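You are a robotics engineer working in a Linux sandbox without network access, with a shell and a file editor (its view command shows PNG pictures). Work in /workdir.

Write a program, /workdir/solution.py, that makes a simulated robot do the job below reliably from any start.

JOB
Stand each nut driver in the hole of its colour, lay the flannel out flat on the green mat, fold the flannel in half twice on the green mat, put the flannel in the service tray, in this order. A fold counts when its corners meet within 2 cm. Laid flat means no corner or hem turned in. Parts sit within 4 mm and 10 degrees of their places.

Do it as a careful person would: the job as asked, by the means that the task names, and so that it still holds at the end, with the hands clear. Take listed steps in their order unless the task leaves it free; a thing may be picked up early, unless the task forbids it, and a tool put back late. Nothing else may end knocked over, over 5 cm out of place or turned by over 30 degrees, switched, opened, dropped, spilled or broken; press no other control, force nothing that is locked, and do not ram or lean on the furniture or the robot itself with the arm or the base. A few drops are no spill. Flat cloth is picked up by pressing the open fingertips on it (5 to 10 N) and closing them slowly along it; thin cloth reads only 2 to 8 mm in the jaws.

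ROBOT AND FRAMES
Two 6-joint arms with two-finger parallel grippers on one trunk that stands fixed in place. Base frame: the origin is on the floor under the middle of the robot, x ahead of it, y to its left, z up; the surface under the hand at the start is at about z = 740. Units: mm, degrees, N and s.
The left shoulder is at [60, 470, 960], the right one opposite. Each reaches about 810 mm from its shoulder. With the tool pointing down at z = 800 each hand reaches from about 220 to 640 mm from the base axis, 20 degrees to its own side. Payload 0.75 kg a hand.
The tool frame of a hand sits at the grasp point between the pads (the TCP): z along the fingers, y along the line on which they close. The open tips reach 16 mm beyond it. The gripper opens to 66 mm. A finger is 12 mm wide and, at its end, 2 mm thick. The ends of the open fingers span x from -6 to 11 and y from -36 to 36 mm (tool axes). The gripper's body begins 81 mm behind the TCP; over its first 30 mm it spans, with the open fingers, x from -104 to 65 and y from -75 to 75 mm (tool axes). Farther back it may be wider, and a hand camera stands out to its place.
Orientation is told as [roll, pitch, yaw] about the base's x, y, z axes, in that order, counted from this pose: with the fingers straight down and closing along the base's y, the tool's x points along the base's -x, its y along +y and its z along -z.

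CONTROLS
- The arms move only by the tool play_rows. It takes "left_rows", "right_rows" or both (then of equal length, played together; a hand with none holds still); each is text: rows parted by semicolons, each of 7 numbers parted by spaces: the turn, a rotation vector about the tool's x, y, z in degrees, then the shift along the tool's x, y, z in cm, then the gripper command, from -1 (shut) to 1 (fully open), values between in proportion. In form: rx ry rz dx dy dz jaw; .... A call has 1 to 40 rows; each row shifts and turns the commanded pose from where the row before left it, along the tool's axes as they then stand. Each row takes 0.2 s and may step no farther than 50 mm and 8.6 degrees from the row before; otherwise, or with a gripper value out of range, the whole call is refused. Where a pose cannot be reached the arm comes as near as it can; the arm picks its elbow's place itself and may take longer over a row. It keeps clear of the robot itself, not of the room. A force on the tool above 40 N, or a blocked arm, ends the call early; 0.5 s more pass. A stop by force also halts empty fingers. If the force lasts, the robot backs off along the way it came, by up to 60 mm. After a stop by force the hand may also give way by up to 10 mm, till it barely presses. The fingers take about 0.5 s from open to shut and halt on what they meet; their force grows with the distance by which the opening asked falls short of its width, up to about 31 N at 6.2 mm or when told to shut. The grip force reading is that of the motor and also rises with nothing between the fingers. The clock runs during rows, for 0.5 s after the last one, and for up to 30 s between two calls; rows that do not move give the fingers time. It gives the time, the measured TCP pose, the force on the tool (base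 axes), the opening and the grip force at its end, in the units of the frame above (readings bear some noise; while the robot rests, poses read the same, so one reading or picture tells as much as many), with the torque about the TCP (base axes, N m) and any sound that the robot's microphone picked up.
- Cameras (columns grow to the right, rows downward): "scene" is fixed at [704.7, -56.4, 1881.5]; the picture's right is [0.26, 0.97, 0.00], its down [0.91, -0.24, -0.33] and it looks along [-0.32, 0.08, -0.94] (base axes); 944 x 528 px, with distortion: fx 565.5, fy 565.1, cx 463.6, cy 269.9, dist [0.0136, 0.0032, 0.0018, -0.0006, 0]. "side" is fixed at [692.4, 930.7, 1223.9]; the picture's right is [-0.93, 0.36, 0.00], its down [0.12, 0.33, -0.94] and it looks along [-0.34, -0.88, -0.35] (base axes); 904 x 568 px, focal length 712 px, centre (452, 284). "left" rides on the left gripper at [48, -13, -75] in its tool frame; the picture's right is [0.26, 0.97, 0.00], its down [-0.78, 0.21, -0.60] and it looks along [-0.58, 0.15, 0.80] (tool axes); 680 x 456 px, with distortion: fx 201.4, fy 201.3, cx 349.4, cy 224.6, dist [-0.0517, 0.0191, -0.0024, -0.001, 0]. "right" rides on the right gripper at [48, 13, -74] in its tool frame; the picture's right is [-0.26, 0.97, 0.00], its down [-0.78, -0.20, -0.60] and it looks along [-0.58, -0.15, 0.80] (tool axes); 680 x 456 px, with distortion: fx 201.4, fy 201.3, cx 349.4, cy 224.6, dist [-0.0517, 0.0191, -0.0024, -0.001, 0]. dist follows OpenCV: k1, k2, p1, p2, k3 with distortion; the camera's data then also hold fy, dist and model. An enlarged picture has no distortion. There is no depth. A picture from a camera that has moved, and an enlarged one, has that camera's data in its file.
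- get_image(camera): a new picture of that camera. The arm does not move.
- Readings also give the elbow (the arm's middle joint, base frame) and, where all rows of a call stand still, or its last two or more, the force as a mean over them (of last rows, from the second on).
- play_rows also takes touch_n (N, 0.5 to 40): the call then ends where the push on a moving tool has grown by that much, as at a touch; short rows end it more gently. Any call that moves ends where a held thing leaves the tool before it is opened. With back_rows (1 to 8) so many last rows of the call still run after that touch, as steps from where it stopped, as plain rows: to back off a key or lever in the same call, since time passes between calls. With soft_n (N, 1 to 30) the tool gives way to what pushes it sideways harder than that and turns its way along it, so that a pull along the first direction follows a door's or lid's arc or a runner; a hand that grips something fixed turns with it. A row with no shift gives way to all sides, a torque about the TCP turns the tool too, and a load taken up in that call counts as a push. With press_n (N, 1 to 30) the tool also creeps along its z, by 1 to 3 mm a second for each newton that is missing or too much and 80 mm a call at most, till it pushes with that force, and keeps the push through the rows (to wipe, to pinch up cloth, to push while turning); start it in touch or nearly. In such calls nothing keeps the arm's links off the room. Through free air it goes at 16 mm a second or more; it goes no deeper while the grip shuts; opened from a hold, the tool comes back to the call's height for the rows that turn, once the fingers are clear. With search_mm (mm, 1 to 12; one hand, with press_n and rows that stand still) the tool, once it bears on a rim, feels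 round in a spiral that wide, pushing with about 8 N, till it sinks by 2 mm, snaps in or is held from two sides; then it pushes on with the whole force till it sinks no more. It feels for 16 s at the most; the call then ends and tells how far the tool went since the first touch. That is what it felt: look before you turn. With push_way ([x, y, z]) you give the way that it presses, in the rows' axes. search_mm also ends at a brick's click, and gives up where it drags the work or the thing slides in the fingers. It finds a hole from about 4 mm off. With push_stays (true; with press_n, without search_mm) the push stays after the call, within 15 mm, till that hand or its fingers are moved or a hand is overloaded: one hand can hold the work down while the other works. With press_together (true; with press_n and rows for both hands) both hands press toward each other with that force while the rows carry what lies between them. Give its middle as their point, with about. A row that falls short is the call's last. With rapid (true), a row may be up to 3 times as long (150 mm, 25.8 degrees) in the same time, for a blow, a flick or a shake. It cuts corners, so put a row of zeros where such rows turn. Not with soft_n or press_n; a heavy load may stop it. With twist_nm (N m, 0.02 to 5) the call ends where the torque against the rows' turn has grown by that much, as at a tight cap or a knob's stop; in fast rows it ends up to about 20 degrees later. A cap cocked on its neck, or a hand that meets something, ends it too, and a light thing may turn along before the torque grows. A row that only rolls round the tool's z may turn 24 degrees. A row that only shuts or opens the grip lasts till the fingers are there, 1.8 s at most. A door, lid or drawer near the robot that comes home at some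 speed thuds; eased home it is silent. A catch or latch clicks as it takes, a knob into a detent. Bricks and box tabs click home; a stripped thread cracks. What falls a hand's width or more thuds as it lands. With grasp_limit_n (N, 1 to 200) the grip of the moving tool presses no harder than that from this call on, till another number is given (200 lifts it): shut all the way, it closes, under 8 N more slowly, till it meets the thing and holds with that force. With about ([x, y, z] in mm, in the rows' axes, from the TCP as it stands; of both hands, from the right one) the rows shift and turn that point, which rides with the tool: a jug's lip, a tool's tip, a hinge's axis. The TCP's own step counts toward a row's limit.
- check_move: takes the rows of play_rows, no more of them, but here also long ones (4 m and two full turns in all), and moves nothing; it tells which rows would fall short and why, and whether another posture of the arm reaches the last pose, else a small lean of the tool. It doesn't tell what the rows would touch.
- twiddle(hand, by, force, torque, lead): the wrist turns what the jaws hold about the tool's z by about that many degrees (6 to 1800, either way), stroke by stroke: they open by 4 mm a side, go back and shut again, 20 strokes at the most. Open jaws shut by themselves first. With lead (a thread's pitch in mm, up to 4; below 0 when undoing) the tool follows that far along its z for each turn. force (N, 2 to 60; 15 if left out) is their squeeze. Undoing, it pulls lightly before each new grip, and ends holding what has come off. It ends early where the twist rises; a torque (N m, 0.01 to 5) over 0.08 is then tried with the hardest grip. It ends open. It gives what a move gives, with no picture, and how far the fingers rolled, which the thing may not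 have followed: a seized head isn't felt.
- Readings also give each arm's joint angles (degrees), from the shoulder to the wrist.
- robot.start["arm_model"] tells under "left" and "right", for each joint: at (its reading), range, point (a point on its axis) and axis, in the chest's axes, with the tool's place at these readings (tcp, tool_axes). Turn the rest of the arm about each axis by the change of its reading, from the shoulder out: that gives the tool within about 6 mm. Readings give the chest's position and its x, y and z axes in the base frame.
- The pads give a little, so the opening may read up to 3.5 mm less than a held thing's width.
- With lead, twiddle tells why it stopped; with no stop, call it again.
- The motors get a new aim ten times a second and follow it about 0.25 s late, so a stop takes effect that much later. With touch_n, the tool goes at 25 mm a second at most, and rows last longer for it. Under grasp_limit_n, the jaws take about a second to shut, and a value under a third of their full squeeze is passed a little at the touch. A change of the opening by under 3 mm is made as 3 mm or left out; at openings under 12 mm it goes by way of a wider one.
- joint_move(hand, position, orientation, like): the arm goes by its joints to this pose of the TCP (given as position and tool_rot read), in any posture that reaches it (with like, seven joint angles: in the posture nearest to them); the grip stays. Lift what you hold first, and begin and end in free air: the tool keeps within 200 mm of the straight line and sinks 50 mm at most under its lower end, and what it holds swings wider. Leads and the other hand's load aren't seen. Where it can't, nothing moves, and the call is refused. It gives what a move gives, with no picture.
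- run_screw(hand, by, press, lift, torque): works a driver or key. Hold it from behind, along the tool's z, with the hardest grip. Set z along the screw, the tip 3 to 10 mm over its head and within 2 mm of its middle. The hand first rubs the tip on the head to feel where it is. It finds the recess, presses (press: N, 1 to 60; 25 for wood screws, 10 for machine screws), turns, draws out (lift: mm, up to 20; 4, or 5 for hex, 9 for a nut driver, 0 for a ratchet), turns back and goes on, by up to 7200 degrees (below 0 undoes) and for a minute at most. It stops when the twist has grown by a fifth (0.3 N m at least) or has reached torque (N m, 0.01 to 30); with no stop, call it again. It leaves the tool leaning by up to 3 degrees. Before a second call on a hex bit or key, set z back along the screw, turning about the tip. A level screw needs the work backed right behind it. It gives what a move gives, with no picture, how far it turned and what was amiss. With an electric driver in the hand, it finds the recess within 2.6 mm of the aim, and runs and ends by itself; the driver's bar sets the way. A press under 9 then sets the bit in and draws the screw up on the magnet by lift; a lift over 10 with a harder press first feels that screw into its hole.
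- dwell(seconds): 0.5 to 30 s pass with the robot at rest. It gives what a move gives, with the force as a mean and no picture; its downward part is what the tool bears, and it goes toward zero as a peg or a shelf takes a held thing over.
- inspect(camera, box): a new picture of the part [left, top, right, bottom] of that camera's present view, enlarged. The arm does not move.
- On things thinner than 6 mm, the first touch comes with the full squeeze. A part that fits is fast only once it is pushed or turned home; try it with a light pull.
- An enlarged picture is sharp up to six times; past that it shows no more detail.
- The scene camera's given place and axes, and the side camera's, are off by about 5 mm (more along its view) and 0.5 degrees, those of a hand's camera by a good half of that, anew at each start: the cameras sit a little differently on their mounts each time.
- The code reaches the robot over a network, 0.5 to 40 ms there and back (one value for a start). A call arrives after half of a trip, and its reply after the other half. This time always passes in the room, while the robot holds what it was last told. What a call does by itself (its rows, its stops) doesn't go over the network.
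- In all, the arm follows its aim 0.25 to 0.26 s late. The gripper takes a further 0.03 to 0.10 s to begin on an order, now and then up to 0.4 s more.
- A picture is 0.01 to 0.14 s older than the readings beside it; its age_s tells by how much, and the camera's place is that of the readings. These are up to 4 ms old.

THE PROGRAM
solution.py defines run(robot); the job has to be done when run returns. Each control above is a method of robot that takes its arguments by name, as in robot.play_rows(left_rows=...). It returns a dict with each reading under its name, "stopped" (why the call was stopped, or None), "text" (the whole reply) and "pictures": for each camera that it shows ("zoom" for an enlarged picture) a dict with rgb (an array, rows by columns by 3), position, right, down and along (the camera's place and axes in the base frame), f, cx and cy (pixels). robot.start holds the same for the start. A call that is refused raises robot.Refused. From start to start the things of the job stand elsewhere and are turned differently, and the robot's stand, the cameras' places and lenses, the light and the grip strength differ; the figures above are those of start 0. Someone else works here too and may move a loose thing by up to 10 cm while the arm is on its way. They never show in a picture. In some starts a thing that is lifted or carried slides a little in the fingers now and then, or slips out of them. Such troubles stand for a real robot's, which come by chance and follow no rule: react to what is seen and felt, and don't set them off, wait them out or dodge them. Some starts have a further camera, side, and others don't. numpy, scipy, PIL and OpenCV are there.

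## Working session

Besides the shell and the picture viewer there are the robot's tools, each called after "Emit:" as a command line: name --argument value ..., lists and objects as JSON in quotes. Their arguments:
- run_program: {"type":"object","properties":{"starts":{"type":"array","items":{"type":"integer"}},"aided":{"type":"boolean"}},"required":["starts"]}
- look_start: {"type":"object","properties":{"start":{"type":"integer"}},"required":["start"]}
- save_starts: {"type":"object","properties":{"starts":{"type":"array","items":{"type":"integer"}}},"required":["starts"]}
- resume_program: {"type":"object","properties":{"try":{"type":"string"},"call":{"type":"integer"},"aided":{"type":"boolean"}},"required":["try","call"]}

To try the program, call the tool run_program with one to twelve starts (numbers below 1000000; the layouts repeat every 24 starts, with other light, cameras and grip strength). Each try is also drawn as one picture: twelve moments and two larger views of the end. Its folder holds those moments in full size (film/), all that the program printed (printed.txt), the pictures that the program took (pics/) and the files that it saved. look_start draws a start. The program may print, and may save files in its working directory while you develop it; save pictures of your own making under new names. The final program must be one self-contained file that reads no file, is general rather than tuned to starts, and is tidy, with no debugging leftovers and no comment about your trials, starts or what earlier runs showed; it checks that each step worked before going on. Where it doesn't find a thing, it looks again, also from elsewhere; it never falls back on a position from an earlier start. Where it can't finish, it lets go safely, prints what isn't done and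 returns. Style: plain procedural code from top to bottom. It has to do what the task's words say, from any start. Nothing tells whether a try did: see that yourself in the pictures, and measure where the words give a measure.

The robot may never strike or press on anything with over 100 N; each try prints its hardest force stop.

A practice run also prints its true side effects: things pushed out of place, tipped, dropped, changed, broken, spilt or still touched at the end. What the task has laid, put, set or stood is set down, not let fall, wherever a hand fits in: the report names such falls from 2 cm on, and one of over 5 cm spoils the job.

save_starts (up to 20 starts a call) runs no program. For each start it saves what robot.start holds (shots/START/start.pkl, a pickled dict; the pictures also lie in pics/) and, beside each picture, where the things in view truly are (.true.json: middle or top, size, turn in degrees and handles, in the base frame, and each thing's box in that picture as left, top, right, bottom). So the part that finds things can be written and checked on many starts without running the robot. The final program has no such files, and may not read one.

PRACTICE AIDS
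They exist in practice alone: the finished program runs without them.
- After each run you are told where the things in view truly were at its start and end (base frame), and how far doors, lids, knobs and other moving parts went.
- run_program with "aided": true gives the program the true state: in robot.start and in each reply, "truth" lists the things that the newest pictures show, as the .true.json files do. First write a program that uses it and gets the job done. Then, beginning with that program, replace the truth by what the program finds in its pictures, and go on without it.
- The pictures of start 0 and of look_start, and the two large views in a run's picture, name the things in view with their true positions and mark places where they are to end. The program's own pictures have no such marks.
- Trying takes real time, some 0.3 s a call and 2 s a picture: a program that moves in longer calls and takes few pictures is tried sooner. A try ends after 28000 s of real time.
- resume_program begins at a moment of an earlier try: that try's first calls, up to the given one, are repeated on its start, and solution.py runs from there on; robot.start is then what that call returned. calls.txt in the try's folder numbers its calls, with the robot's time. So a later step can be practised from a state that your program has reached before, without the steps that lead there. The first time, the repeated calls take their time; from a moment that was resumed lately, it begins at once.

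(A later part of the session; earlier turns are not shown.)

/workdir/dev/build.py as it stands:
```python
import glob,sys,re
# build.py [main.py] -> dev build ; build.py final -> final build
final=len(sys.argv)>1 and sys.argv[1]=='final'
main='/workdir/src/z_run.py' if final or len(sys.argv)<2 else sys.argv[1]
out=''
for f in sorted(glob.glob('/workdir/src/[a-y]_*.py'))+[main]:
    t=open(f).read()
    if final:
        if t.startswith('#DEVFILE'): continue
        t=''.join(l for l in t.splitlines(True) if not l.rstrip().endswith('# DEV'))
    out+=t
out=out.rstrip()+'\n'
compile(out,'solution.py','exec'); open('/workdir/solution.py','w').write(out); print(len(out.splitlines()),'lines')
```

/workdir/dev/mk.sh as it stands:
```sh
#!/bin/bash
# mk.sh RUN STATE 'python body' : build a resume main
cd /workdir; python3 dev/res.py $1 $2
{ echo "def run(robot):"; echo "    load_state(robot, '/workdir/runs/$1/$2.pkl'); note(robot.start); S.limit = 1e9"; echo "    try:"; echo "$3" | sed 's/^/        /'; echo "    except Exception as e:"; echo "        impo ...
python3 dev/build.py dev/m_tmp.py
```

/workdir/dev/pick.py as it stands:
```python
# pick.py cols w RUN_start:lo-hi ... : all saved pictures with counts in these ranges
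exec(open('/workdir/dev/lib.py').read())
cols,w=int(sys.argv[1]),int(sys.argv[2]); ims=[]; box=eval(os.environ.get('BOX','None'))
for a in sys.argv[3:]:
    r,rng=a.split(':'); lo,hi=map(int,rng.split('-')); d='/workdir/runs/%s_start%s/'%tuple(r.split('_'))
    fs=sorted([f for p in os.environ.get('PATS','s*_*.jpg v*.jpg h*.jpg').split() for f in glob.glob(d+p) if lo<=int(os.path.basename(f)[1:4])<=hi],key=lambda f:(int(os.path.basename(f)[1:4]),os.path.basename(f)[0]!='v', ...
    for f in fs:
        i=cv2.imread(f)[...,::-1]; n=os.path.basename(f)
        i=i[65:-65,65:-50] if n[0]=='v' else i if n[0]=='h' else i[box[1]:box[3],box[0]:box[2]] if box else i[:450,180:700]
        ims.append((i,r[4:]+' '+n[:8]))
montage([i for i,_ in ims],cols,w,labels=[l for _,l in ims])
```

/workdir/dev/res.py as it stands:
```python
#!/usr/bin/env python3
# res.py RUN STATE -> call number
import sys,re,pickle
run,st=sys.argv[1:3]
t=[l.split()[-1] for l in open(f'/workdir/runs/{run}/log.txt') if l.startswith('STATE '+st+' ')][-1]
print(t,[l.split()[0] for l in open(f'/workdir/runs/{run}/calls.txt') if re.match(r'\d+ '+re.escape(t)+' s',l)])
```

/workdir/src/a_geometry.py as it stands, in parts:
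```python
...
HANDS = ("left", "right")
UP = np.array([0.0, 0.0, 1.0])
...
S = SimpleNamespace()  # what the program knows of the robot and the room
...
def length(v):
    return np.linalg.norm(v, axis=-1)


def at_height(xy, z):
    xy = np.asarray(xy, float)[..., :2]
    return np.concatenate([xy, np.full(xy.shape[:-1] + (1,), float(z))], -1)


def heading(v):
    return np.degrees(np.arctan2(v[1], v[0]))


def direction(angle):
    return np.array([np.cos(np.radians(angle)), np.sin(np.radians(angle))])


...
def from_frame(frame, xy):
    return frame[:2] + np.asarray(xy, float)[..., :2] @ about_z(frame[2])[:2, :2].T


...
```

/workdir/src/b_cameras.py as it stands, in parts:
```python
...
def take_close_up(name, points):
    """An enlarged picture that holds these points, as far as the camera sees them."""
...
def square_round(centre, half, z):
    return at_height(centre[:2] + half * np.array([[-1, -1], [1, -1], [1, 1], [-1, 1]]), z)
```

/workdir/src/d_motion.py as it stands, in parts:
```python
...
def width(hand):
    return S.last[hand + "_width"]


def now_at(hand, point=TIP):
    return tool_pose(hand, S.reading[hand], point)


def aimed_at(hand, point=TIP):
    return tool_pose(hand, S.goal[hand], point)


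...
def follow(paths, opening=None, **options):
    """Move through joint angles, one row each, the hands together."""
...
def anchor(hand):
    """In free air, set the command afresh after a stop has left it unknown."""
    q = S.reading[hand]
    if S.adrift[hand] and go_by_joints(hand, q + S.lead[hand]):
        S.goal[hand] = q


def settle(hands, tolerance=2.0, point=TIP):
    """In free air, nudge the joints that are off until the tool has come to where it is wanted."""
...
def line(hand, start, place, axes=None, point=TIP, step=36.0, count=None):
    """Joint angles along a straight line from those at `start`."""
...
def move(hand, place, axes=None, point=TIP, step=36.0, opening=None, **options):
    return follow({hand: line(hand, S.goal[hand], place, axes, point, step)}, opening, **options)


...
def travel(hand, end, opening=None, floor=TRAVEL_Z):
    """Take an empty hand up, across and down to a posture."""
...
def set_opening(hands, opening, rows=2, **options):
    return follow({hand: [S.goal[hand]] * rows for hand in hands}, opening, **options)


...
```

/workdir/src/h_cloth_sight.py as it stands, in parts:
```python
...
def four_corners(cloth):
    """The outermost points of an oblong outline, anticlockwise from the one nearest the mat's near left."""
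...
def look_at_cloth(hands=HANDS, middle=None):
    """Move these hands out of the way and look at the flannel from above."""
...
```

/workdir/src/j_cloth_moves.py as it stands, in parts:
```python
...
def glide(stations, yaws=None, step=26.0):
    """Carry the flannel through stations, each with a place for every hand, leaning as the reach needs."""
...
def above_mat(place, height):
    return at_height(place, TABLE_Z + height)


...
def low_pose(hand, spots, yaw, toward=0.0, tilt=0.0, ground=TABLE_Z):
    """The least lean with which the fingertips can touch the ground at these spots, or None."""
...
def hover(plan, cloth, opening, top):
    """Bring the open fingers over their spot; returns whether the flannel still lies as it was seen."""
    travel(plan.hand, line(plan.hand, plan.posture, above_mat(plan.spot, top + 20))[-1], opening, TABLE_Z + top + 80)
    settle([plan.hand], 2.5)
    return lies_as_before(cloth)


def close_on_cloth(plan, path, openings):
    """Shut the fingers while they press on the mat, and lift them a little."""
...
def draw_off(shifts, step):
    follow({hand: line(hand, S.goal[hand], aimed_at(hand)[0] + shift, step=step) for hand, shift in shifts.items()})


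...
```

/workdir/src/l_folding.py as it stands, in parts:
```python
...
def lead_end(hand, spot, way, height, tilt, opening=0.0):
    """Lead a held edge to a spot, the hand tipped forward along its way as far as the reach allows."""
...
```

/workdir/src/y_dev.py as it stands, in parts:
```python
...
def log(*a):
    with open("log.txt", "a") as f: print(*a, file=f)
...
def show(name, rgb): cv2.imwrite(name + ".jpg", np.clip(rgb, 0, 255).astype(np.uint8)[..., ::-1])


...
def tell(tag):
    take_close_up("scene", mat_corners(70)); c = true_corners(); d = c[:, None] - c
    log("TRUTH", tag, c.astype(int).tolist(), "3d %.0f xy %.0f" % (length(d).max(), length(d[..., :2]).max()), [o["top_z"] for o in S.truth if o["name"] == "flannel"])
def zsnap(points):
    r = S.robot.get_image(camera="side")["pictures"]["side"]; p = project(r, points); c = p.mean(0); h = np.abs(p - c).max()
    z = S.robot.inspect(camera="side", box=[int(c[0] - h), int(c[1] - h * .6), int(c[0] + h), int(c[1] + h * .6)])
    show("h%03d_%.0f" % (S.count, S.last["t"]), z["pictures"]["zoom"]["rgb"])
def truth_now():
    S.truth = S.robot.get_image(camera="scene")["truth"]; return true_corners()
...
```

View /workdir/dev/v.jpg

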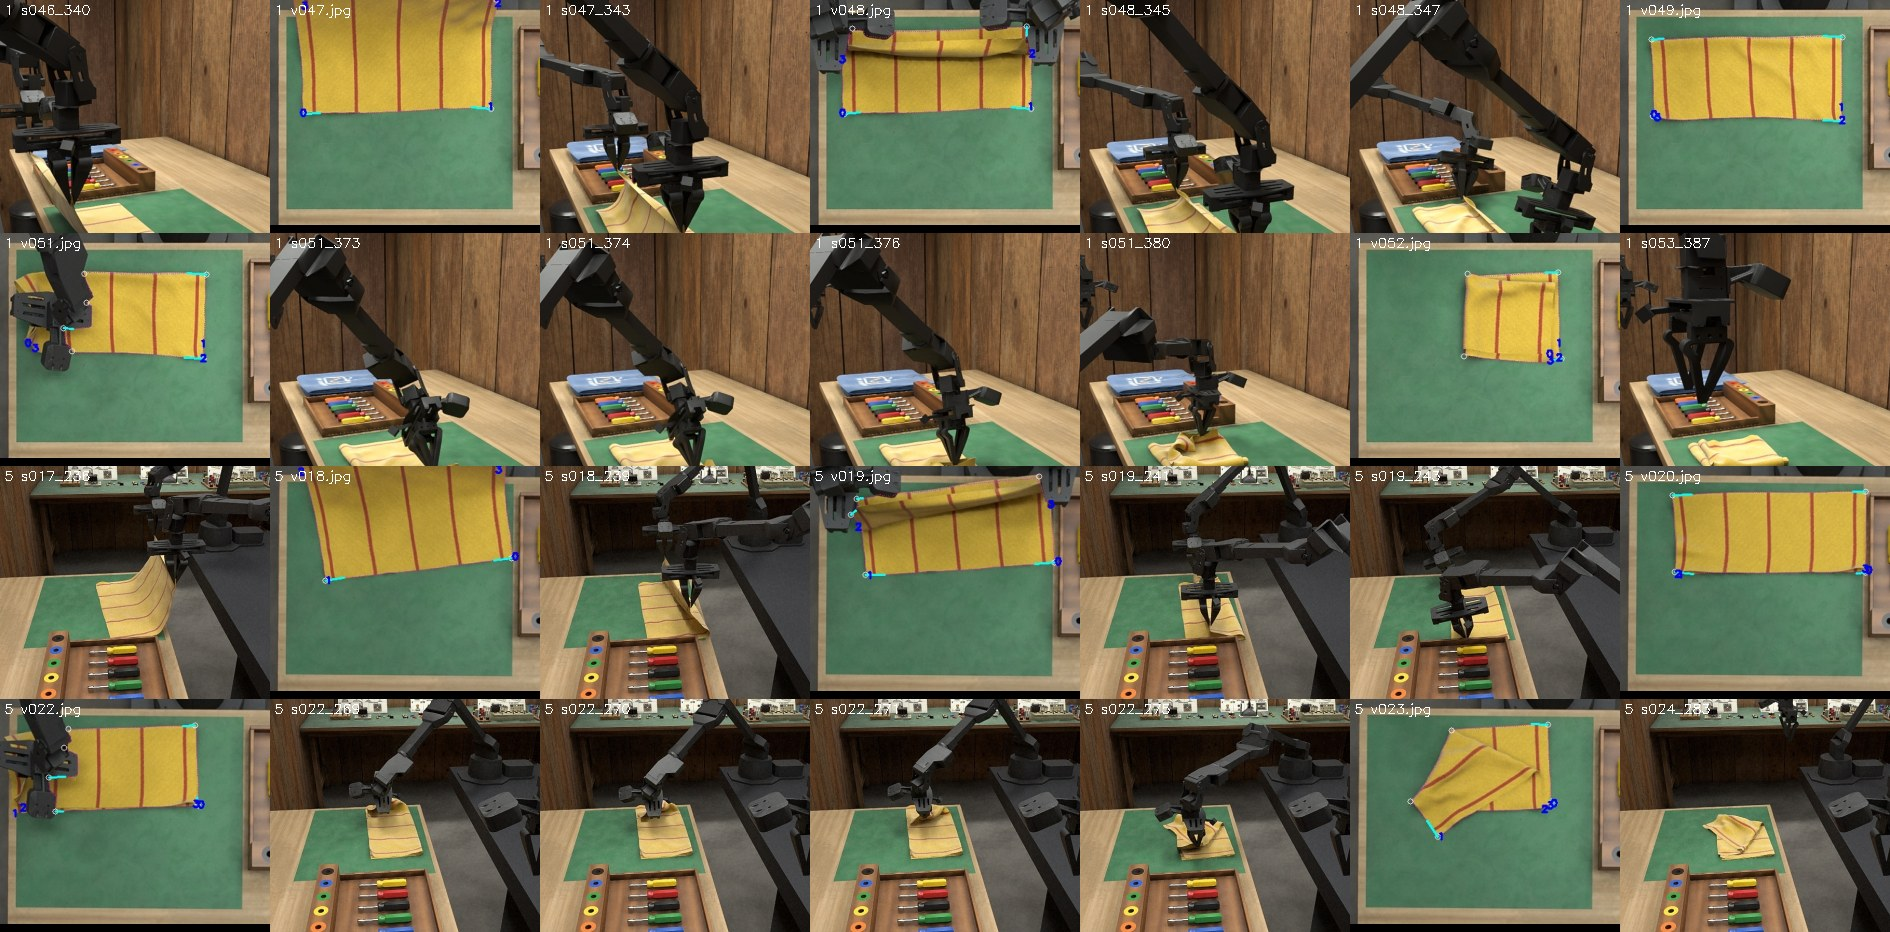

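```bash
cd /workdir; dev/mk.sh 053_start1 fold1 '
c = truth_now(); log("TRUTH", c.tolist())
for k, p in enumerate((c[[0, 3]].mean(0), c[[1, 2]].mean(0))):
    cam = take_close_up("scene", square_round(p, 50, 745)); show("h%03d_scene" % S.count, cam["rgb"])
for p in (c[[0, 3]].mean(0), c[[1, 2]].mean(0)):
    for yaw, back, z in ((180, 30, 790), (180, 80, 790), (90 if p[1] < -200 else -90, 60, 790)):
        o = postures("right", at_height(p[:2] - back * direction(yaw), z), tool_axes(yaw))
        if not o: log("no posture", p, yaw); continue
        travel("right", nearest_posture("right", o), 66.0, 830)
        cam = take_close_up("right", square_round(p, 35, 745)); show("h%03d_hand" % S.count, cam["rgb"]); log("cam", cam["position"] - p)
'
```

```text
358.2 ['228', '229']
2272 lines
```

Emit:
resume_program --try "runs/053_start1" --call 229 --aided true

```text
start 1: the program ran to its end; ended at 362 s after 5 calls; force stops 0; side effects: none; picture: runs/054_start1/film.png
truly, at the start (base frame, mm): service tray middle [463.0, 232.0, 769.0], turned -90.0 degrees; red nut driver middle [444.0, 163.0, 756.0], turned -90.0 degrees; orange nut driver middle [443.0, 347.0, 756.0], turned -90.0 degrees; yellow nut driver middle [443.0, 117.0, 756.0], turned -90.0 degrees; green nut driver middle [443.0, 255.0, 756.0], turned -90.0 degrees; blue nut driver middle [444.0, 301.0, 756.0], turned -90.0 degrees; black nut driver middle [443.0, 209.0, 756.0], turned -90.0 degrees; flannel middle [410.0, -200.0, 761.0], its own corners [[486.0, -192.0, 750.0], [431.0, -313.0, 745.0], [331.0, -288.0, 741.0], [440.0, -108.0, 741.0]], 19% lying open; green mat top [490.0, -178.0, 740.0], turned -90.0 degrees; service tray top [442.0, 232.0, 746.0],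 turned -90.0 degrees
truly, at the end (base frame, mm): service tray middle [463.0, 232.0, 769.0], turned -90.0 degrees; red nut driver middle [444.0, 163.0, 756.0], turned -90.0 degrees; orange nut driver middle [443.0, 347.0, 756.0], turned -90.0 degrees; yellow nut driver middle [443.0, 117.0, 756.0], turned -90.0 degrees; green nut driver middle [443.0, 255.0, 756.0], turned -90.0 degrees; blue nut driver middle [444.0, 301.0, 756.0], turned -90.0 degrees; black nut driver middle [443.0, 209.0, 756.0], turned -90.0 degrees; flannel middle [418.0, -181.0, 743.0], its own corners [[495.0, -375.0, 741.0], [479.0, 13.0, 741.0], [507.0, 14.0, 748.0], [500.0, -368.0, 759.0]], 50% lying open; green mat top [490.0, -178.0, 740.0], turned -90.0 degrees; service tray top [442.0, 232.0, 746.0], turned -90.0 degrees; folded blue work t-shirt middle [514.0, 571.0, 769.0], turned -89.0 degrees; folded blue work t-shirt middle [531.0, 576.0, 749.0], turned -91.0 degrees
```

```bash
cd /workdir; grep -a "cam\|posture\|Error" runs/054_start1/log.txt | cut -c1-200; PATS='h*.jpg' python3 dev/pick.py 3 620 054_1:0-99; python3 -c "
import cv2,glob
for f in sorted(glob.glob('/workdir/runs/054_start1/h*.jpg')): print(f, cv2.imread(f).shape)"
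```

```text
no posture [ 497.5 -371.5  750. ] 180
no posture [ 497.5 -371.5  750. ] 180
cam [ -15.  -103.8  129.6]
no posture [493.   13.5 744.5] 180
no posture [493.   13.5 744.5] 180
no posture [493.   13.5 744.5] -90
/workdir/runs/054_start1/h050_scene.jpg (523, 944, 3)
/workdir/runs/054_start1/h051_scene.jpg (523, 944, 3)
/workdir/runs/054_start1/h052_hand.jpg (455, 680, 3)
```

View /workdir/dev/v.jpg

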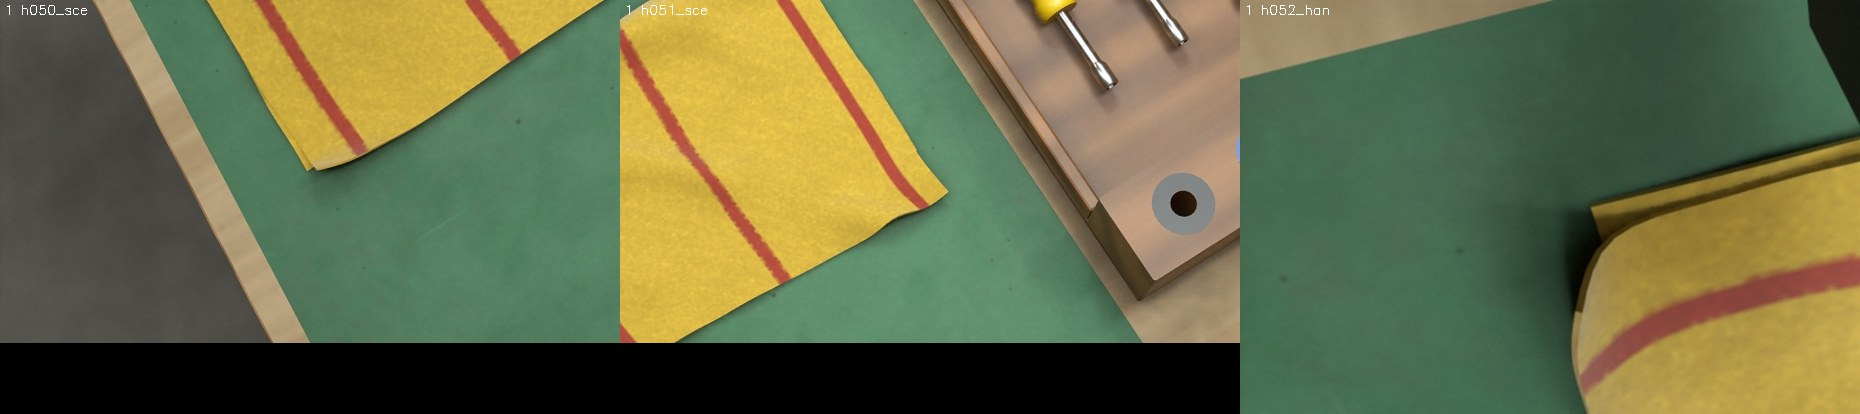

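```bash
cd /workdir; ls runs | sed -n '/^019/,/^023/p' | tr '\n' ' '; for r in runs/019_* runs/020_* runs/021_*; do echo == $r; grep -a "press_n" $r/calls.txt | cut -c1-60,400-700 | head -8; done 2>/dev/null | cut -c1-260 | head -60
```

```text
019_start0 020_start0 021_start0 022_start0 023_start0 == runs/019_start0
== runs/020_start0
== runs/021_start0
```

```bash
cd /workdir; ls runs/020_start0 | head -40 | tr '\n' ' '; for r in 019 020 021; do echo == $r; grep -a "press_n\|^pinch\|^sweep\|^TEST\|^TRY" runs/${r}_start0/log.txt | cut -c1-200 | head -14; done
```

```text
c046_scenez.pkl c047_scenez.pkl c048_scenez.pkl c049_scenez.pkl calls.txt film film.png fold1.pkl fold2.pkl hung.pkl log.txt pics printed.txt s047_538_side.jpg s047_543_side.jpg s048_570_side.jpg s048_575_side.jpg solution.py v046.jpg v047.jpg v048.jpg v049.jpg == 019
TEST [259.   29.3] -90.29055984974288 tilt [-0.  -0.3  0. ]
[  88  450.1] n2 {'press_n': 7} | l [259.1  26.7 743. ] e[ 0.  -2.6  2. ] q[-67  43  84   1  51  22] F[ 1 -1 10] w38.0 g0 
[  90  451.1] n2 {'press_n': 7} | l [259.6  25.5 743. ] e[ 0.5 -1.2  0. ] q[-67  43  84   1  50  23] F[ 2 -4 11] w28.1 g1 
[  93  452.0] n2 {'press_n': 7} | l [260.1  24.7 743. ] e[ 0.5 -0.8  0. ] q[-67  43  85   1  49  22] F[ 1 -5 10] w16.2 g1 
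[  95  453.0] n2 {'press_n': 7} | l [261.3  24.5 743.4] e[ 1.2 -0.3  0.4] q[-67  42  85   1  49  23] F[0 2 2] w6.9 g0 stopped in row 2 (left hand): the held thing left the tool; the commanded pose is 
[  98  453.9] n2 {'press_n': 7} | l [262.7  21.4 743.2] e[ 1.4 -3.1 -0.2] q[-67  43  85   1  48  23] F[-1  2  4] w2.0 g24 
TEST [ 253.2 -262.4] 86.92208434051332 tilt [-0.1 -0.1 -0.4]
[ 131  479.2] n2 {'press_n': 7} | r [ 254.6 -260.4  739.7] e[ 1.3  2.  -1.3] q[ 45  19 134   5  27 -43] F[ 0 -2 15] w38.3 g0 
[ 134  480.1] n2 {'press_n': 7} | r [ 254.6 -259.5  739.9] e[0.1 0.9 0.2] q[ 45  19 134   6  27 -44] F[4 2 7] w26.4 g1 
[ 137  481.1] n2 {'press_n': 7} | r [ 254.6 -259.   739.8] e[-0.   0.5 -0. ] q[ 45  19 134   6  27 -44] F[ 2  1 14] w17.2 g1 
[ 141  482.6] n2 {'press_n': 7} | r [ 254.7 -258.5  739.8] e[ 0.1  0.5 -0. ] q[ 45  18 135   6  26 -45] F[2 2 9] w7.9 g4 
[ 143  483.5] n2 {'press_n': 7} | r [ 254.8 -258.4  739.7] e[ 0.   0.1 -0. ] q[ 45  18 135   7  26 -46] F[ 2  2 14] w7.9 g3 
TEST [239.4  14.6] 4.176027537291503 tilt [ 0.2 -0.3  0.4]
[ 166  502.1] n2 {'press_n': 7} | l [238.8  14.1 743.1] e[-0.6 -0.5  2.1] q[-69  43  84   2  51 -74] F[-3  7 10] w38.0 g1 
== 020
[ 112  522.0] n8 {'press_n': 7.0} | l [426.1  46.6 742.6] e[ 2.  -2.6  1.6] q[-50  57  57   1  65  39] F[-1  3  9] w2.3 g30 
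pinch [424.1  49.2] yaw -90 lean 0 at [426.1  46.6 742.6] w 2.3 g 30.5
[ 138  532.9] n8 {'press_n': 7.0} | r [ 421.1 -254.1  739.6] e[-0.   1.8 -1.4] q[ 29  34 103   5  44 -62] F[-4 -3 10] w2.0 g31 
pinch [ 421.1 -256. ] yaw 90 lean 0 at [ 421.1 -254.1  739.6] w 2.0 g 31.3
[ 196  565.1] n8 {'press_n': 7.0} | r [ 360.7 -114.   740.3] e[ 0.4 -0.4 -0.7] q[47 40 90  5 51 47] F[-3 -4  9] w2.0 g31 
pinch [ 360.3 -113.6] yaw 0 lean 0 at [ 360.7 -114.   740.3] w 2.0 g 31.4
== 021
[  72  561.0] n2 {'press_n': 8} | r [ 359.3 -263.2  739.4] e[-0.7  0.5 -2.6] q[ 30  27 118  10  35  26] F[-2 -2 16] w44.6 g1 
[  76  562.6] n3 {'press_n': 8} | r [ 362.  -256.5  739.5] e[ 2.7 -0.7  0.1] q[ 31  27 116   9  35  28] F[-5 -4  4] w29.0 g0 
[  81  564.0] n3 {'press_n': 8} | r [ 365.8 -247.7  739.5] e[ 3.8  1.5 -0. ] q[ 32  28 115   9  35  29] F[-6 -6 12] w15.2 g0 
[  87  565.6] n3 {'press_n': 8} | r [ 366.6 -240.1  740.1] e[0.8 0.4 0.6] q[ 33  28 115  10  34  30] F[-1 -4 10] w3.3 g31 
[ 121  586.9] n2 {'press_n': 8} | l [352.6  -5.6 744. ] e[0.4 0.2 2. ] q[-57  52  66  -3  55 -56] F[-5  8 11] w44.6 g1 
[ 124  588.0] n3 {'press_n': 8} | l [354.8  -8.9 743. ] e[ 2.2  4.1 -1. ] q[-57  53  63  -3  57 -57] F[-8 15  9] w29.4 g2 
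[ 127  589.1] n3 {'press_n': 8} | l [358.1 -18.6 742.9] e[ 3.3 -2.4 -0.2] q[-58  55  59  -2  59 -58] F[-6 13  9] w12.5 g0 
[ 131  590.3] n3 {'press_n': 8} | l [359.7 -27.2 743. ] e[ 1.6 -1.3  0.2] q[-58  57  57  -2  59 -58] F[-6 13 10] w4.6 g7 
[ 172  612.0] n2 {'press_n': 8} | r [ 433.2 -135.9  740.3] e[-0.  -0.3 -1.7] q[ 40  46  78   5  56 -51] F[-3 -3 12] w44.6 g1 
[ 177  613.3] n3 {'press_n': 8} | r [ 432.2 -134.3  740.3] e[6.5 1.6 0.1] q[ 40  45  80   5  54 -50] F[8 5 5] w29.7 g0 
[ 183  614.9] n3 {'press_n': 8} | r [ 428.8 -133.   740.7] e[3.8 1.3 0.4] q[ 41  43  83   5  51 -49] F[ 7  2 10] w14.5 g0 
[ 188  616.0] n3 {'press_n': 8} | r [ 425.3 -131.9  740.5] e[ 3.8  1.1 -0.2] q[ 41  42  86   4  47 -48] F[9 3 9] w2.6 g14 
```

```bash
cd /workdir; cat >> src/y_dev.py <<'E'
def ridge_test(spot, opening, press, rows, tilt=0.0, limit=None, lift=45):
    hand = "right"; plan = low_pose(hand, [spot], 0.0, 90.0, tilt)
    travel(hand, line(hand, plan.posture, above_mat(spot, 35))[-1], opening, 800); settle([hand], 2.0)
    move(hand, above_mat(spot, 3), plan.axes, step=7); before = truth_now()
    follow({hand: [S.goal[hand]] * (rows + 4)}, np.r_[opening, opening, np.linspace(opening, 0, rows + 1), 0], press_n=press, push_way=list(plan.axes.T @ -UP))
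    w = width(hand); mid = truth_now()
    move(hand, aimed_at(hand)[0] + 25 * UP, step=8); anchor(hand); move(hand, above_mat(spot, lift), step=10)
    log("RIDGE", opening, press, rows, "w", w, width(hand), "shift y on closing", (mid - before)[:, 1], "lifted", (truth_now() - before)[:, 1]); zsnap(square_round(spot, 110, 770))
E
dev/mk.sh 053_start5 fold1 '
c = truth_now(); log("TRUTH", c.tolist()); far = c.mean(0)[:2]
for dy, opening, press, rows in ((0, 66.0, 7.0, 8), (-70, 66.0, 15.0, 8), (70, 66.0, 3.0, 12)):
    spot = far + [-80, dy]
    ridge_test(spot, opening, press, rows)
    move("right", above_mat(spot, 8), step=10); set_opening(["right"], 66.0, 4); draw_off({"right": 50 * UP}, 15)
'
```

```text
253.9 ['162', '163']
2276 lines
```

Emit:
resume_program --try "runs/053_start5" --call 163 --aided true

```text
start 5: the program ran to its end; ended at 309 s after 51 calls; force stops 0; side effects: none; picture: runs/055_start5/film.png
truly, at the start (base frame, mm): service tray middle [513.0, 232.0, 769.0], turned -90.0 degrees; red nut driver middle [494.0, 163.0, 756.0], turned -90.0 degrees; orange nut driver middle [493.0, 347.0, 756.0], turned -90.0 degrees; yellow nut driver middle [493.0, 117.0, 756.0], turned -90.0 degrees; green nut driver middle [493.0, 255.0, 756.0], turned -90.0 degrees; blue nut driver middle [494.0, 301.0, 756.0], turned -90.0 degrees; black nut driver middle [493.0, 209.0, 756.0], turned -90.0 degrees; flannel middle [542.0, -197.0, 764.0], its own corners [[618.0, -202.0, 741.0], [539.0, -300.0, 741.0], [455.0, -277.0, 743.0], [613.0, -91.0, 741.0]], 19% lying open; green mat top [540.0, -178.0, 740.0], turned -90.0 degrees; service tray top [492.0, 232.0, 746.0], turned -90.0 degrees
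truly, at the end (base frame, mm): service tray middle [513.0, 233.0, 769.0], turned -90.0 degrees; red nut driver middle [494.0, 164.0, 756.0], turned -90.0 degrees; orange nut driver middle [494.0, 348.0, 756.0], turned -90.0 degrees; yellow nut driver middle [494.0, 118.0, 756.0], turned -90.0 degrees; green nut driver middle [494.0, 256.0, 756.0], turned -90.0 degrees; blue nut driver middle [494.0, 302.0, 756.0], turned -90.0 degrees; black nut driver middle [494.0, 209.0, 756.0], turned -90.0 degrees; flannel middle [451.0, -136.0, 747.0], its own corners [[518.0, 27.0, 741.0], [528.0, -303.0, 741.0], [521.0, -288.0, 744.0], [515.0, 10.0, 755.0]], 41% lying open; green mat top [540.0, -178.0, 740.0], turned -90.0 degrees; service tray top [492.0, 233.0, 746.0], turned -90.0 degrees; folded blue work t-shirt middle [564.0, 571.0, 769.0], turned -89.0 degrees; folded blue work t-shirt middle [581.0, 576.0, 749.0], turned -91.0 degrees
```

```bash
cd /workdir; grep -a "RIDGE\|TRUTH\|Error" runs/055_start5/log.txt | cut -c1-200; PATS='h*.jpg' python3 dev/pick.py 3 620 055_5:0-99
```

```text
TRUTH [[522.0, 64.0, 741.0], [530.0, -326.0, 741.0], [529.0, -332.0, 745.0], [519.0, 57.0, 758.0]]
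RIDGE 66.0 7.0 8 w 9.3 8.5 shift y on closing [-18.  19.  29. -19.] lifted [-32.  17.  28. -35.]
RIDGE 66.0 15.0 8 w 9.3 8.8 shift y on closing [ 0. 11. 11.  0.] lifted [ 0. 11. 22.  0.]
RIDGE 66.0 3.0 12 w 8.8 8.4 shift y on closing [ -6.   0.   0. -12.] lifted [-20.   0.   0. -27.]
```

View /workdir/dev/v.jpg

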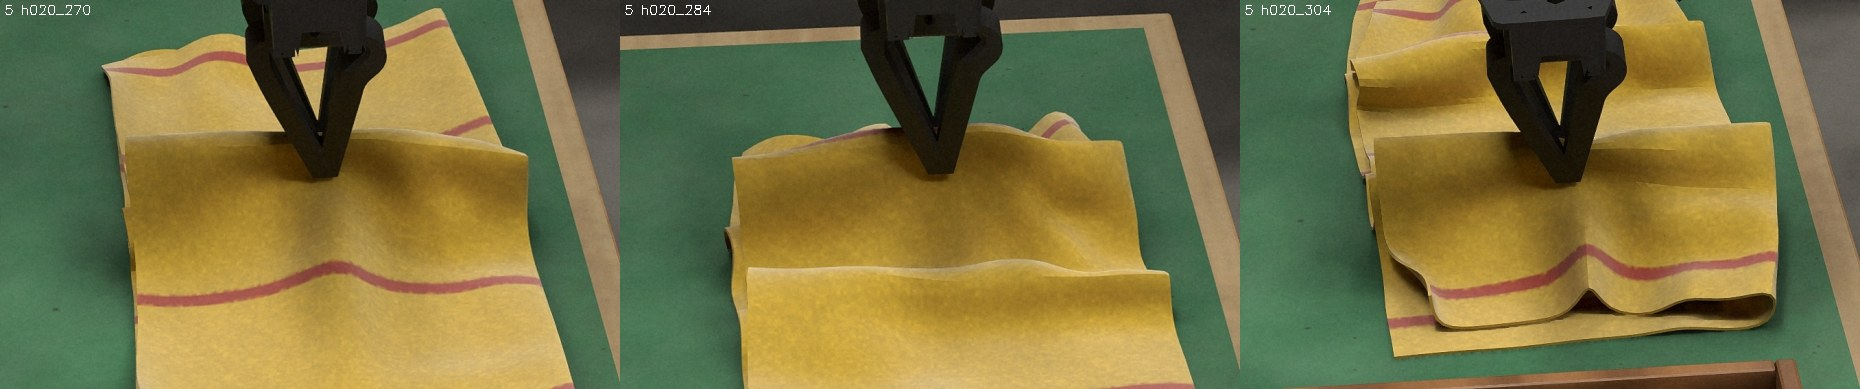

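```bash
cd /workdir
cat >> src/y_dev.py <<'E'
def tent_test(course, tilt=30, height=22, press=7.0):
    hand = "right"; strip = look_at_cloth(); corners = four_corners(strip); spot = corners.mean(0); way = heading(corners[[0, 3]].mean(0) - corners[[1, 2]].mean(0))
    c = truth_now(); log("TRUTH", c.astype(int).tolist(), "centre err", spot[1] - c[:, 1].mean(), "way", way)
    plan = low_pose(hand, [spot], way - 90)
    hover(plan, strip, 66.0, 15.0); move(hand, above_mat(spot, 3), plan.axes, step=7)
    close_on_cloth(plan, [S.goal[hand]] * 8, np.linspace(66, 0, 9))
    glide([{hand: above_mat(spot, 200)}], step=16); log("UP", (truth_now() - now_at(hand)[0]).astype(int).tolist()); zsnap(square_round(spot, 130, 840))
    st = lambda y, h: {hand: above_mat(from_frame(S.mat, [-52, y]), h)}
    glide([st(*course[0])], {hand: S.mat[2]}); set_opening([hand], 0.0, 3); log("AT", (truth_now() - now_at(hand)[0]).astype(int).tolist())
    for y, h in course[1:]:
        glide([st(y, h)], {hand: S.mat[2]}, step=20); log("AT", (truth_now() - at_height(now_at(hand)[0], 740)).astype(int).tolist()); zsnap(square_round(now_at(hand)[0] - [0, 60, 0], 130, 790))
    end = from_frame(S.mat, [-52, course[-1][0] + 30]); way = S.mat[2] + 90
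    lead_end(hand, end, way, height, tilt); zsnap(square_round(now_at(hand)[0] - [0, 60, 0], 130, 790))
    lead_end(hand, end + 28 * direction(way), way, height + 8, tilt - 10, 64.0); draw_off({hand: 60 * UP}, 15)
    look_at_cloth(); tell("fold2"); zsnap(square_round(end - [0, 60], 130, 760))
E
dev/mk.sh 053_start5 fold1 'tent_test([(-120, 190), (-40, 150), (40, 105), (110, 50)])'
```

```text
253.9 ['162', '163']
2285 lines
```

Emit:
resume_program --try "runs/053_start5" --call 163 --aided true

```text
start 5: the program ran to its end; ended at 285 s after 37 calls; force stops 0; side effects: none; picture: runs/056_start5/film.png
truly, at the start (base frame, mm): service tray middle [513.0, 232.0, 769.0], turned -90.0 degrees; red nut driver middle [494.0, 163.0, 756.0], turned -90.0 degrees; orange nut driver middle [493.0, 347.0, 756.0], turned -90.0 degrees; yellow nut driver middle [493.0, 117.0, 756.0], turned -90.0 degrees; green nut driver middle [493.0, 255.0, 756.0], turned -90.0 degrees; blue nut driver middle [494.0, 301.0, 756.0], turned -90.0 degrees; black nut driver middle [493.0, 209.0, 756.0], turned -90.0 degrees; flannel middle [542.0, -197.0, 764.0], its own corners [[618.0, -202.0, 741.0], [539.0, -300.0, 741.0], [455.0, -277.0, 743.0], [613.0, -91.0, 741.0]], 19% lying open; green mat top [540.0, -178.0, 740.0], turned -90.0 degrees; service tray top [492.0, 232.0, 746.0], turned -90.0 degrees
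truly, at the end (base frame, mm): service tray middle [513.0, 233.0, 769.0], turned -90.0 degrees; red nut driver middle [494.0, 164.0, 756.0], turned -90.0 degrees; orange nut driver middle [494.0, 348.0, 756.0], turned -90.0 degrees; yellow nut driver middle [494.0, 118.0, 756.0], turned -90.0 degrees; green nut driver middle [494.0, 256.0, 756.0], turned -90.0 degrees; blue nut driver middle [494.0, 302.0, 756.0], turned -90.0 degrees; black nut driver middle [494.0, 209.0, 756.0], turned -90.0 degrees; flannel middle [486.0, -146.0, 757.0], its own corners [[502.0, -109.0, 741.0], [414.0, -284.0, 741.0], [563.0, -209.0, 750.0], [553.0, -220.0, 741.0]], 24% lying open; green mat top [540.0, -178.0, 740.0], turned -90.0 degrees; service tray top [492.0, 233.0, 746.0], turned -90.0 degrees; folded blue work t-shirt middle [564.0, 571.0, 769.0], turned -89.0 degrees; folded blue work t-shirt middle [581.0, 576.0, 749.0], turned -91.0 degrees
```

```bash
cd /workdir; grep -a "^UP\|^AT\|TRUTH\|Error\|HELD" runs/056_start5/log.txt | cut -c1-200; PATS='h*.jpg v*.jpg' python3 dev/pick.py 4 470 056_5:0-99
```

```text
TRUTH [[522, 64, 741], [530, -326, 741], [529, -332, 745], [519, 57, 758]] {'top_z': 758.0, 'lies_open': 0.51}
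TRUTH [[522, 64, 741], [530, -326, 741], [529, -332, 745], [519, 57, 758]] centre err -7.36454704703678 way 90.78446052527724
HELD pinch True 9.0
UP [[37, 114, -190], [42, -90, -190], [55, -11, -176], [54, 41, -180]]
AT [[9, 161, -183], [-2, -24, -183], [35, -26, -177], [63, 52, -174]]
AT [[13, 83, 1], [0, -104, 1], [30, -101, 4], [67, -40, 1]]
AT [[16, 8, 1], [-2, -183, 1], [56, -142, 9], [63, -119, 3]]
AT [[15, -48, 1], [-40, -239, 1], [71, -159, 8], [64, -164, 1]]
TRUTH [[502, -109, 741], [414, -284, 741], [563, -209, 750], [553, -220, 741]] {'top_z': 793.0, 'lies_open': 0.24}
TRUTH fold2 [[502, -109, 741], [414, -284, 741], [563, -209, 750], [553, -220, 741]] 3d 196 xy 196 [793.0]
```

View /workdir/dev/v.jpg

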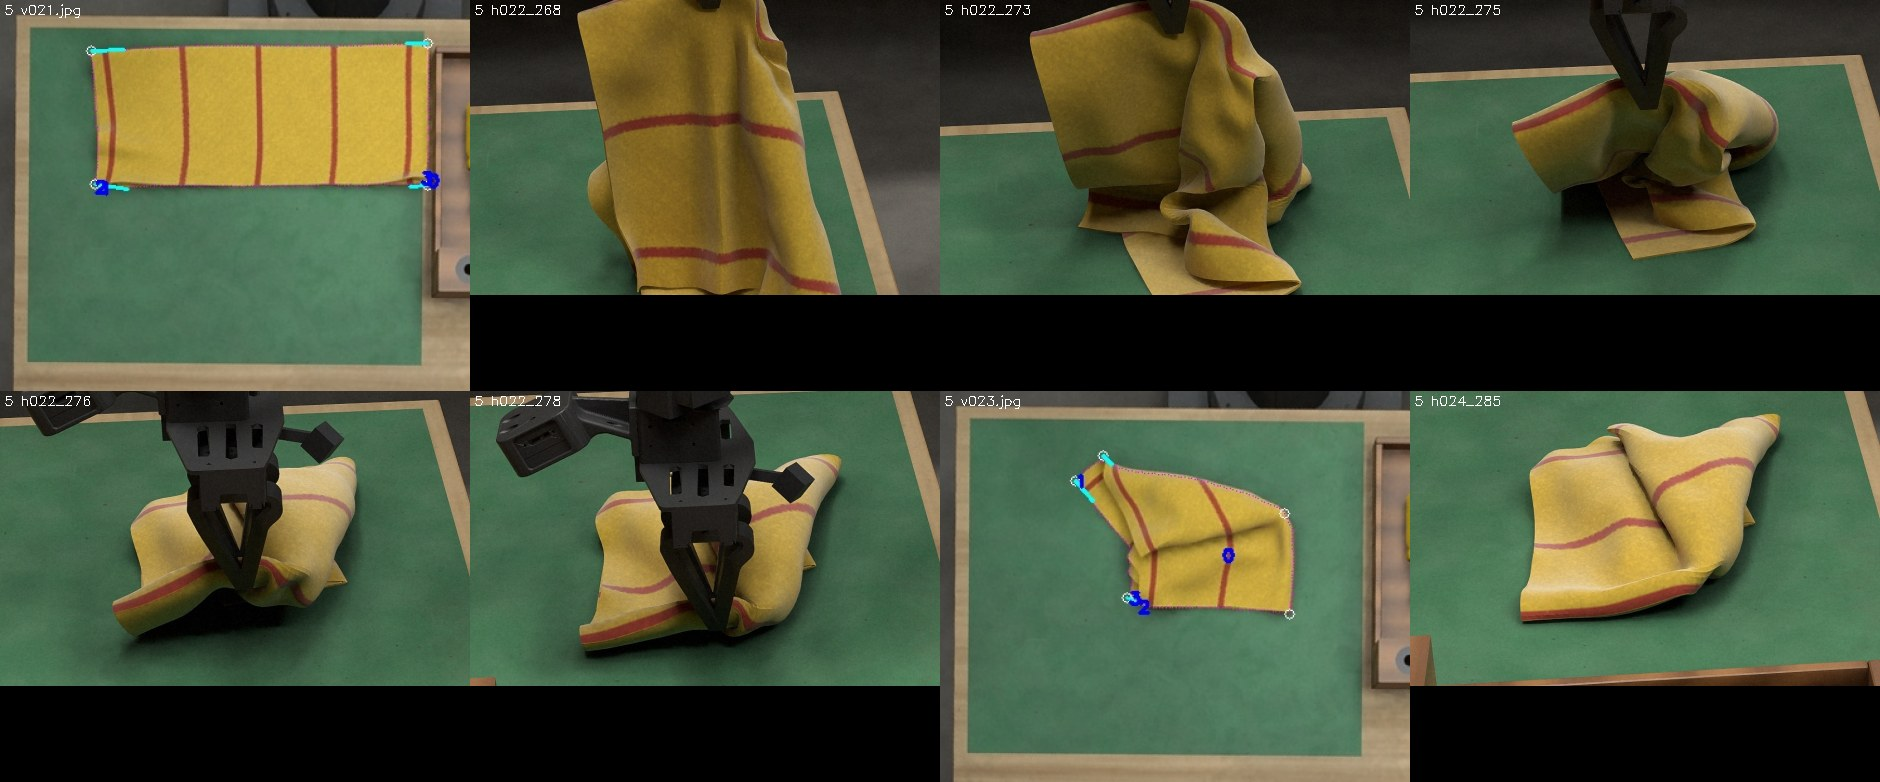

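```bash
cd /workdir
cat >> src/y_dev.py <<'E'
def tipsnap(hands=HANDS, half=45):
    for hand in hands:
        p, a = now_at(hand); cam = take_close_up(hand, p + np.array([[0, -half, -half], [0, half, -half], [0, half, half * .6], [0, -half, half * .6]]) @ a.T); show("h%03d_%s" % (S.count, hand), cam["rgb"])
    c = truth_now(); log("TIPS", *[(c[np.argmin(length(c - now_at(h)[0] + [0, 0, -3]))] - now_at(h)[0]).astype(int) for h in hands], [width(h) for h in hands])
E
dev/mk.sh 053_start5 fold1 '
strip = look_at_cloth()
slide(strip, [strip.middle], from_frame(S.mat, [0, 0]) - strip.middle, -90.0)
strip = look_at_cloth(); log("STRIP", sides_of(four_corners(strip)))
slide(strip, [strip.middle], from_frame(S.mat, [12, 135]) - strip.middle)
strip = look_at_cloth(); log("STRIP", sides_of(four_corners(strip))); save_state("turned")
'
```

```text
253.9 ['162', '163']
2295 lines
```

Emit:
resume_program --try "runs/053_start5" --call 163 --aided true

```text
start 5: the program ran to its end; ended at 294 s after 21 calls; force stops 0; side effects: none; picture: runs/057_start5/film.png
truly, at the start (base frame, mm): service tray middle [513.0, 232.0, 769.0], turned -90.0 degrees; red nut driver middle [494.0, 163.0, 756.0], turned -90.0 degrees; orange nut driver middle [493.0, 347.0, 756.0], turned -90.0 degrees; yellow nut driver middle [493.0, 117.0, 756.0], turned -90.0 degrees; green nut driver middle [493.0, 255.0, 756.0], turned -90.0 degrees; blue nut driver middle [494.0, 301.0, 756.0], turned -90.0 degrees; black nut driver middle [493.0, 209.0, 756.0], turned -90.0 degrees; flannel middle [542.0, -197.0, 764.0], its own corners [[618.0, -202.0, 741.0], [539.0, -300.0, 741.0], [455.0, -277.0, 743.0], [613.0, -91.0, 741.0]], 19% lying open; green mat top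 [540.0, -178.0, 740.0], turned -90.0 degrees; service tray top [492.0, 232.0, 746.0], turned -90.0 degrees
truly, at the end (base frame, mm): service tray middle [513.0, 233.0, 769.0], turned -90.0 degrees; red nut driver middle [494.0, 164.0, 756.0], turned -90.0 degrees; orange nut driver middle [494.0, 348.0, 756.0], turned -90.0 degrees; yellow nut driver middle [494.0, 118.0, 756.0], turned -90.0 degrees; green nut driver middle [494.0, 256.0, 756.0], turned -90.0 degrees; blue nut driver middle [494.0, 302.0, 756.0], turned -90.0 degrees; black nut driver middle [494.0, 209.0, 756.0], turned -90.0 degrees; flannel middle [561.0, -65.0, 746.0], its own corners [[723.0, -106.0, 741.0], [432.0, -193.0, 741.0], [430.0, -198.0, 742.0], [716.0, -106.0, 757.0]], 42% lying open; green mat top [540.0, -178.0, 740.0], turned -90.0 degrees; service tray top [492.0, 233.0, 746.0], turned -90.0 degrees; folded blue work t-shirt middle [564.0, 571.0, 769.0], turned -89.0 degrees; folded blue work t-shirt middle [581.0, 576.0, 749.0], turned -91.0 degrees
```

```bash
cd /workdir; grep -a "^STRIP\|^slide\|TRUTH\|Error\|HELD" runs/057_start5/log.txt | cut -c1-200; PATS='h*.jpg v*.jpg' python3 dev/pick.py 4 470 057_5:0-99; cp dev/v.jpg dev/v2.jpg
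python3 - <<'E'
t=open('/workdir/src/l_folding.py').read()
open('/workdir/dev/l_folding_onehand.py','w').write(t)
E
dev/mk.sh 053_start1 flat '
cloth = look_at_cloth(); back = np.clip(farthest_left(20, home_corner()[1] - 17) - 190, -245, -220)
grip, ly = take_hem("left", cloth); tipsnap(["left"]); ry = take_hem("right", None)[1]; tipsnap(["right"])
hang_up(from_frame(S.mat, [back, home_corner()[1] - grip.beyond]), 160, {"left": S.mat[2] + ly, "right": S.mat[2] + ry}); span = stretch(); tipsnap()
for short, height in ((90, 100), (40, 52)):
    corners = far_corners(); way = heading(corners[1] - corners[0]); left = corners.mean(0) - span / 2 * direction(way) - FLAP * direction(way + 90)
    glide([abreast(left - short * direction(way + 90), span, height, way)], step=14)
tipsnap(); save_state("before"); ends = abreast(left, span, 14, way)
for hand in HANDS: ends[hand] = (ends[hand], low_pose(hand, [ends[hand][:2]], yaw_of(hand), 180, 20, 754).axes)
carry({hand: line(hand, S.goal[hand], *ends[hand], count=6) for hand in HANDS}); tipsnap()
for w in (20, 40, 64):
    set_opening(HANDS, w); tipsnap()
draw_off({hand: 25 * UP for hand in HANDS}, 10); tipsnap(); draw_off({hand: 45 * UP for hand in HANDS}, 10); look_at_cloth()
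'
```

```text
TRUTH [[522, 64, 741], [530, -326, 741], [529, -332, 745], [519, 57, 758]] {'top_z': 758.0, 'lies_open': 0.51}
slide [ 95.3 -44.4] -90.0 ('right', array([ 442.7, -138.5]), 0)
TRUTH [[710, -103, 741], [405, -334, 741], [403, -340, 742], [705, -109, 757]] {'top_z': 775.0, 'lies_open': 0.45}
STRIP [165.7 386.2 160.2 301.5]
slide [ 31.2 136.7] 0.0 ('right', array([ 519.9, -184.7]), 20)
TRUTH [[723, -106, 741], [432, -193, 741], [430, -198, 742], [716, -106, 757]] {'top_z': 784.0, 'lies_open': 0.42}
STRIP [167.9 307.2 159.7 343.1]
309.4 ['193', '194']
2302 lines
```

View /workdir/dev/v2.jpg

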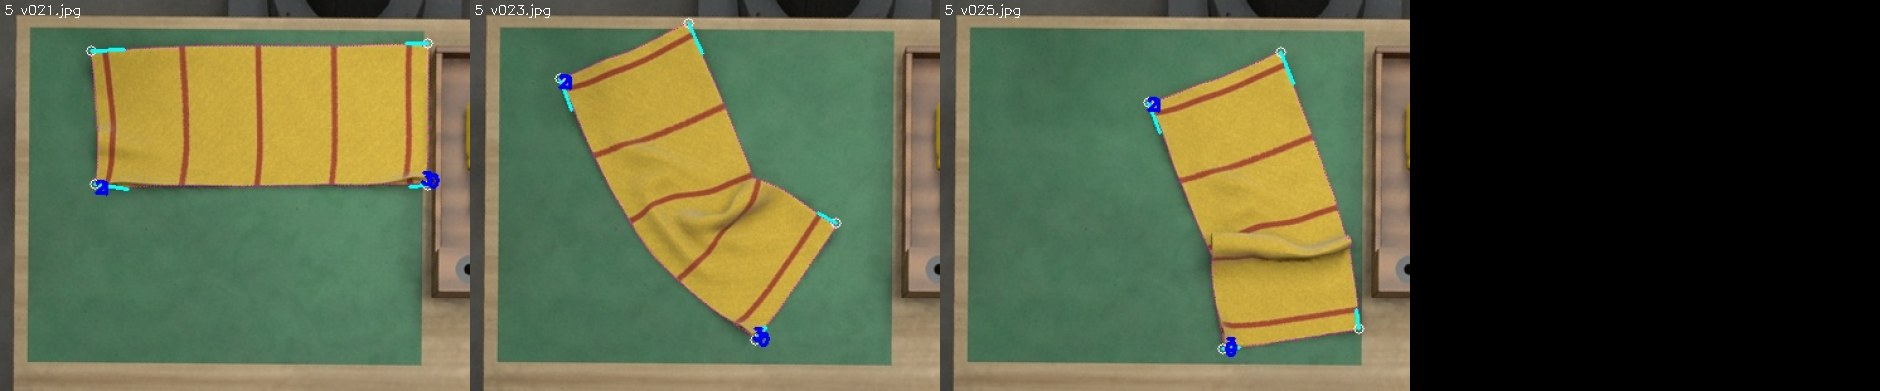

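Emit:
resume_program --try "runs/053_start1" --call 194 --aided true

```text
start 1: the program ran to its end; ended at 346 s after 38 calls; force stops 0; side effects: flannel is still touched; picture: runs/058_start1/film.png
truly, at the start (base frame, mm): service tray middle [463.0, 232.0, 769.0], turned -90.0 degrees; red nut driver middle [444.0, 163.0, 756.0], turned -90.0 degrees; orange nut driver middle [443.0, 347.0, 756.0], turned -90.0 degrees; yellow nut driver middle [443.0, 117.0, 756.0], turned -90.0 degrees; green nut driver middle [443.0, 255.0, 756.0], turned -90.0 degrees; blue nut driver middle [444.0, 301.0, 756.0], turned -90.0 degrees; black nut driver middle [443.0, 209.0, 756.0], turned -90.0 degrees; flannel middle [410.0, -200.0, 761.0], its own corners [[486.0, -192.0, 750.0], [431.0, -313.0, 745.0], [331.0, -288.0, 741.0], [440.0, -108.0, 741.0]], 19% lying open; green mat top [490.0, -178.0, 740.0], turned -90.0 degrees; service tray top [442.0, 232.0, 746.0], turned -90.0 degrees
truly, at the end (base frame, mm): service tray middle [463.0, 232.0, 769.0], turned -90.0 degrees; red nut driver middle [444.0, 163.0, 756.0], turned -90.0 degrees; orange nut driver middle [443.0, 347.0, 756.0], turned -90.0 degrees; yellow nut driver middle [443.0, 117.0, 756.0], turned -90.0 degrees; green nut driver middle [443.0, 255.0, 756.0], turned -90.0 degrees; blue nut driver middle [444.0, 301.0, 756.0], turned -90.0 degrees; black nut driver middle [443.0, 209.0, 756.0], turned -90.0 degrees; flannel middle [396.0, -195.0, 751.0], its own corners [[495.0, -385.0, 747.0], [469.0, 5.0, 741.0], [409.0, 7.0, 805.0], [433.0, -392.0, 790.0]], 51% lying open; green mat top [490.0, -178.0, 740.0], turned -90.0 degrees; service tray top [442.0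, 232.0, 746.0], turned -90.0 degrees
EXC AttributeError("'NoneType' object has no attribute 'axes'")
```

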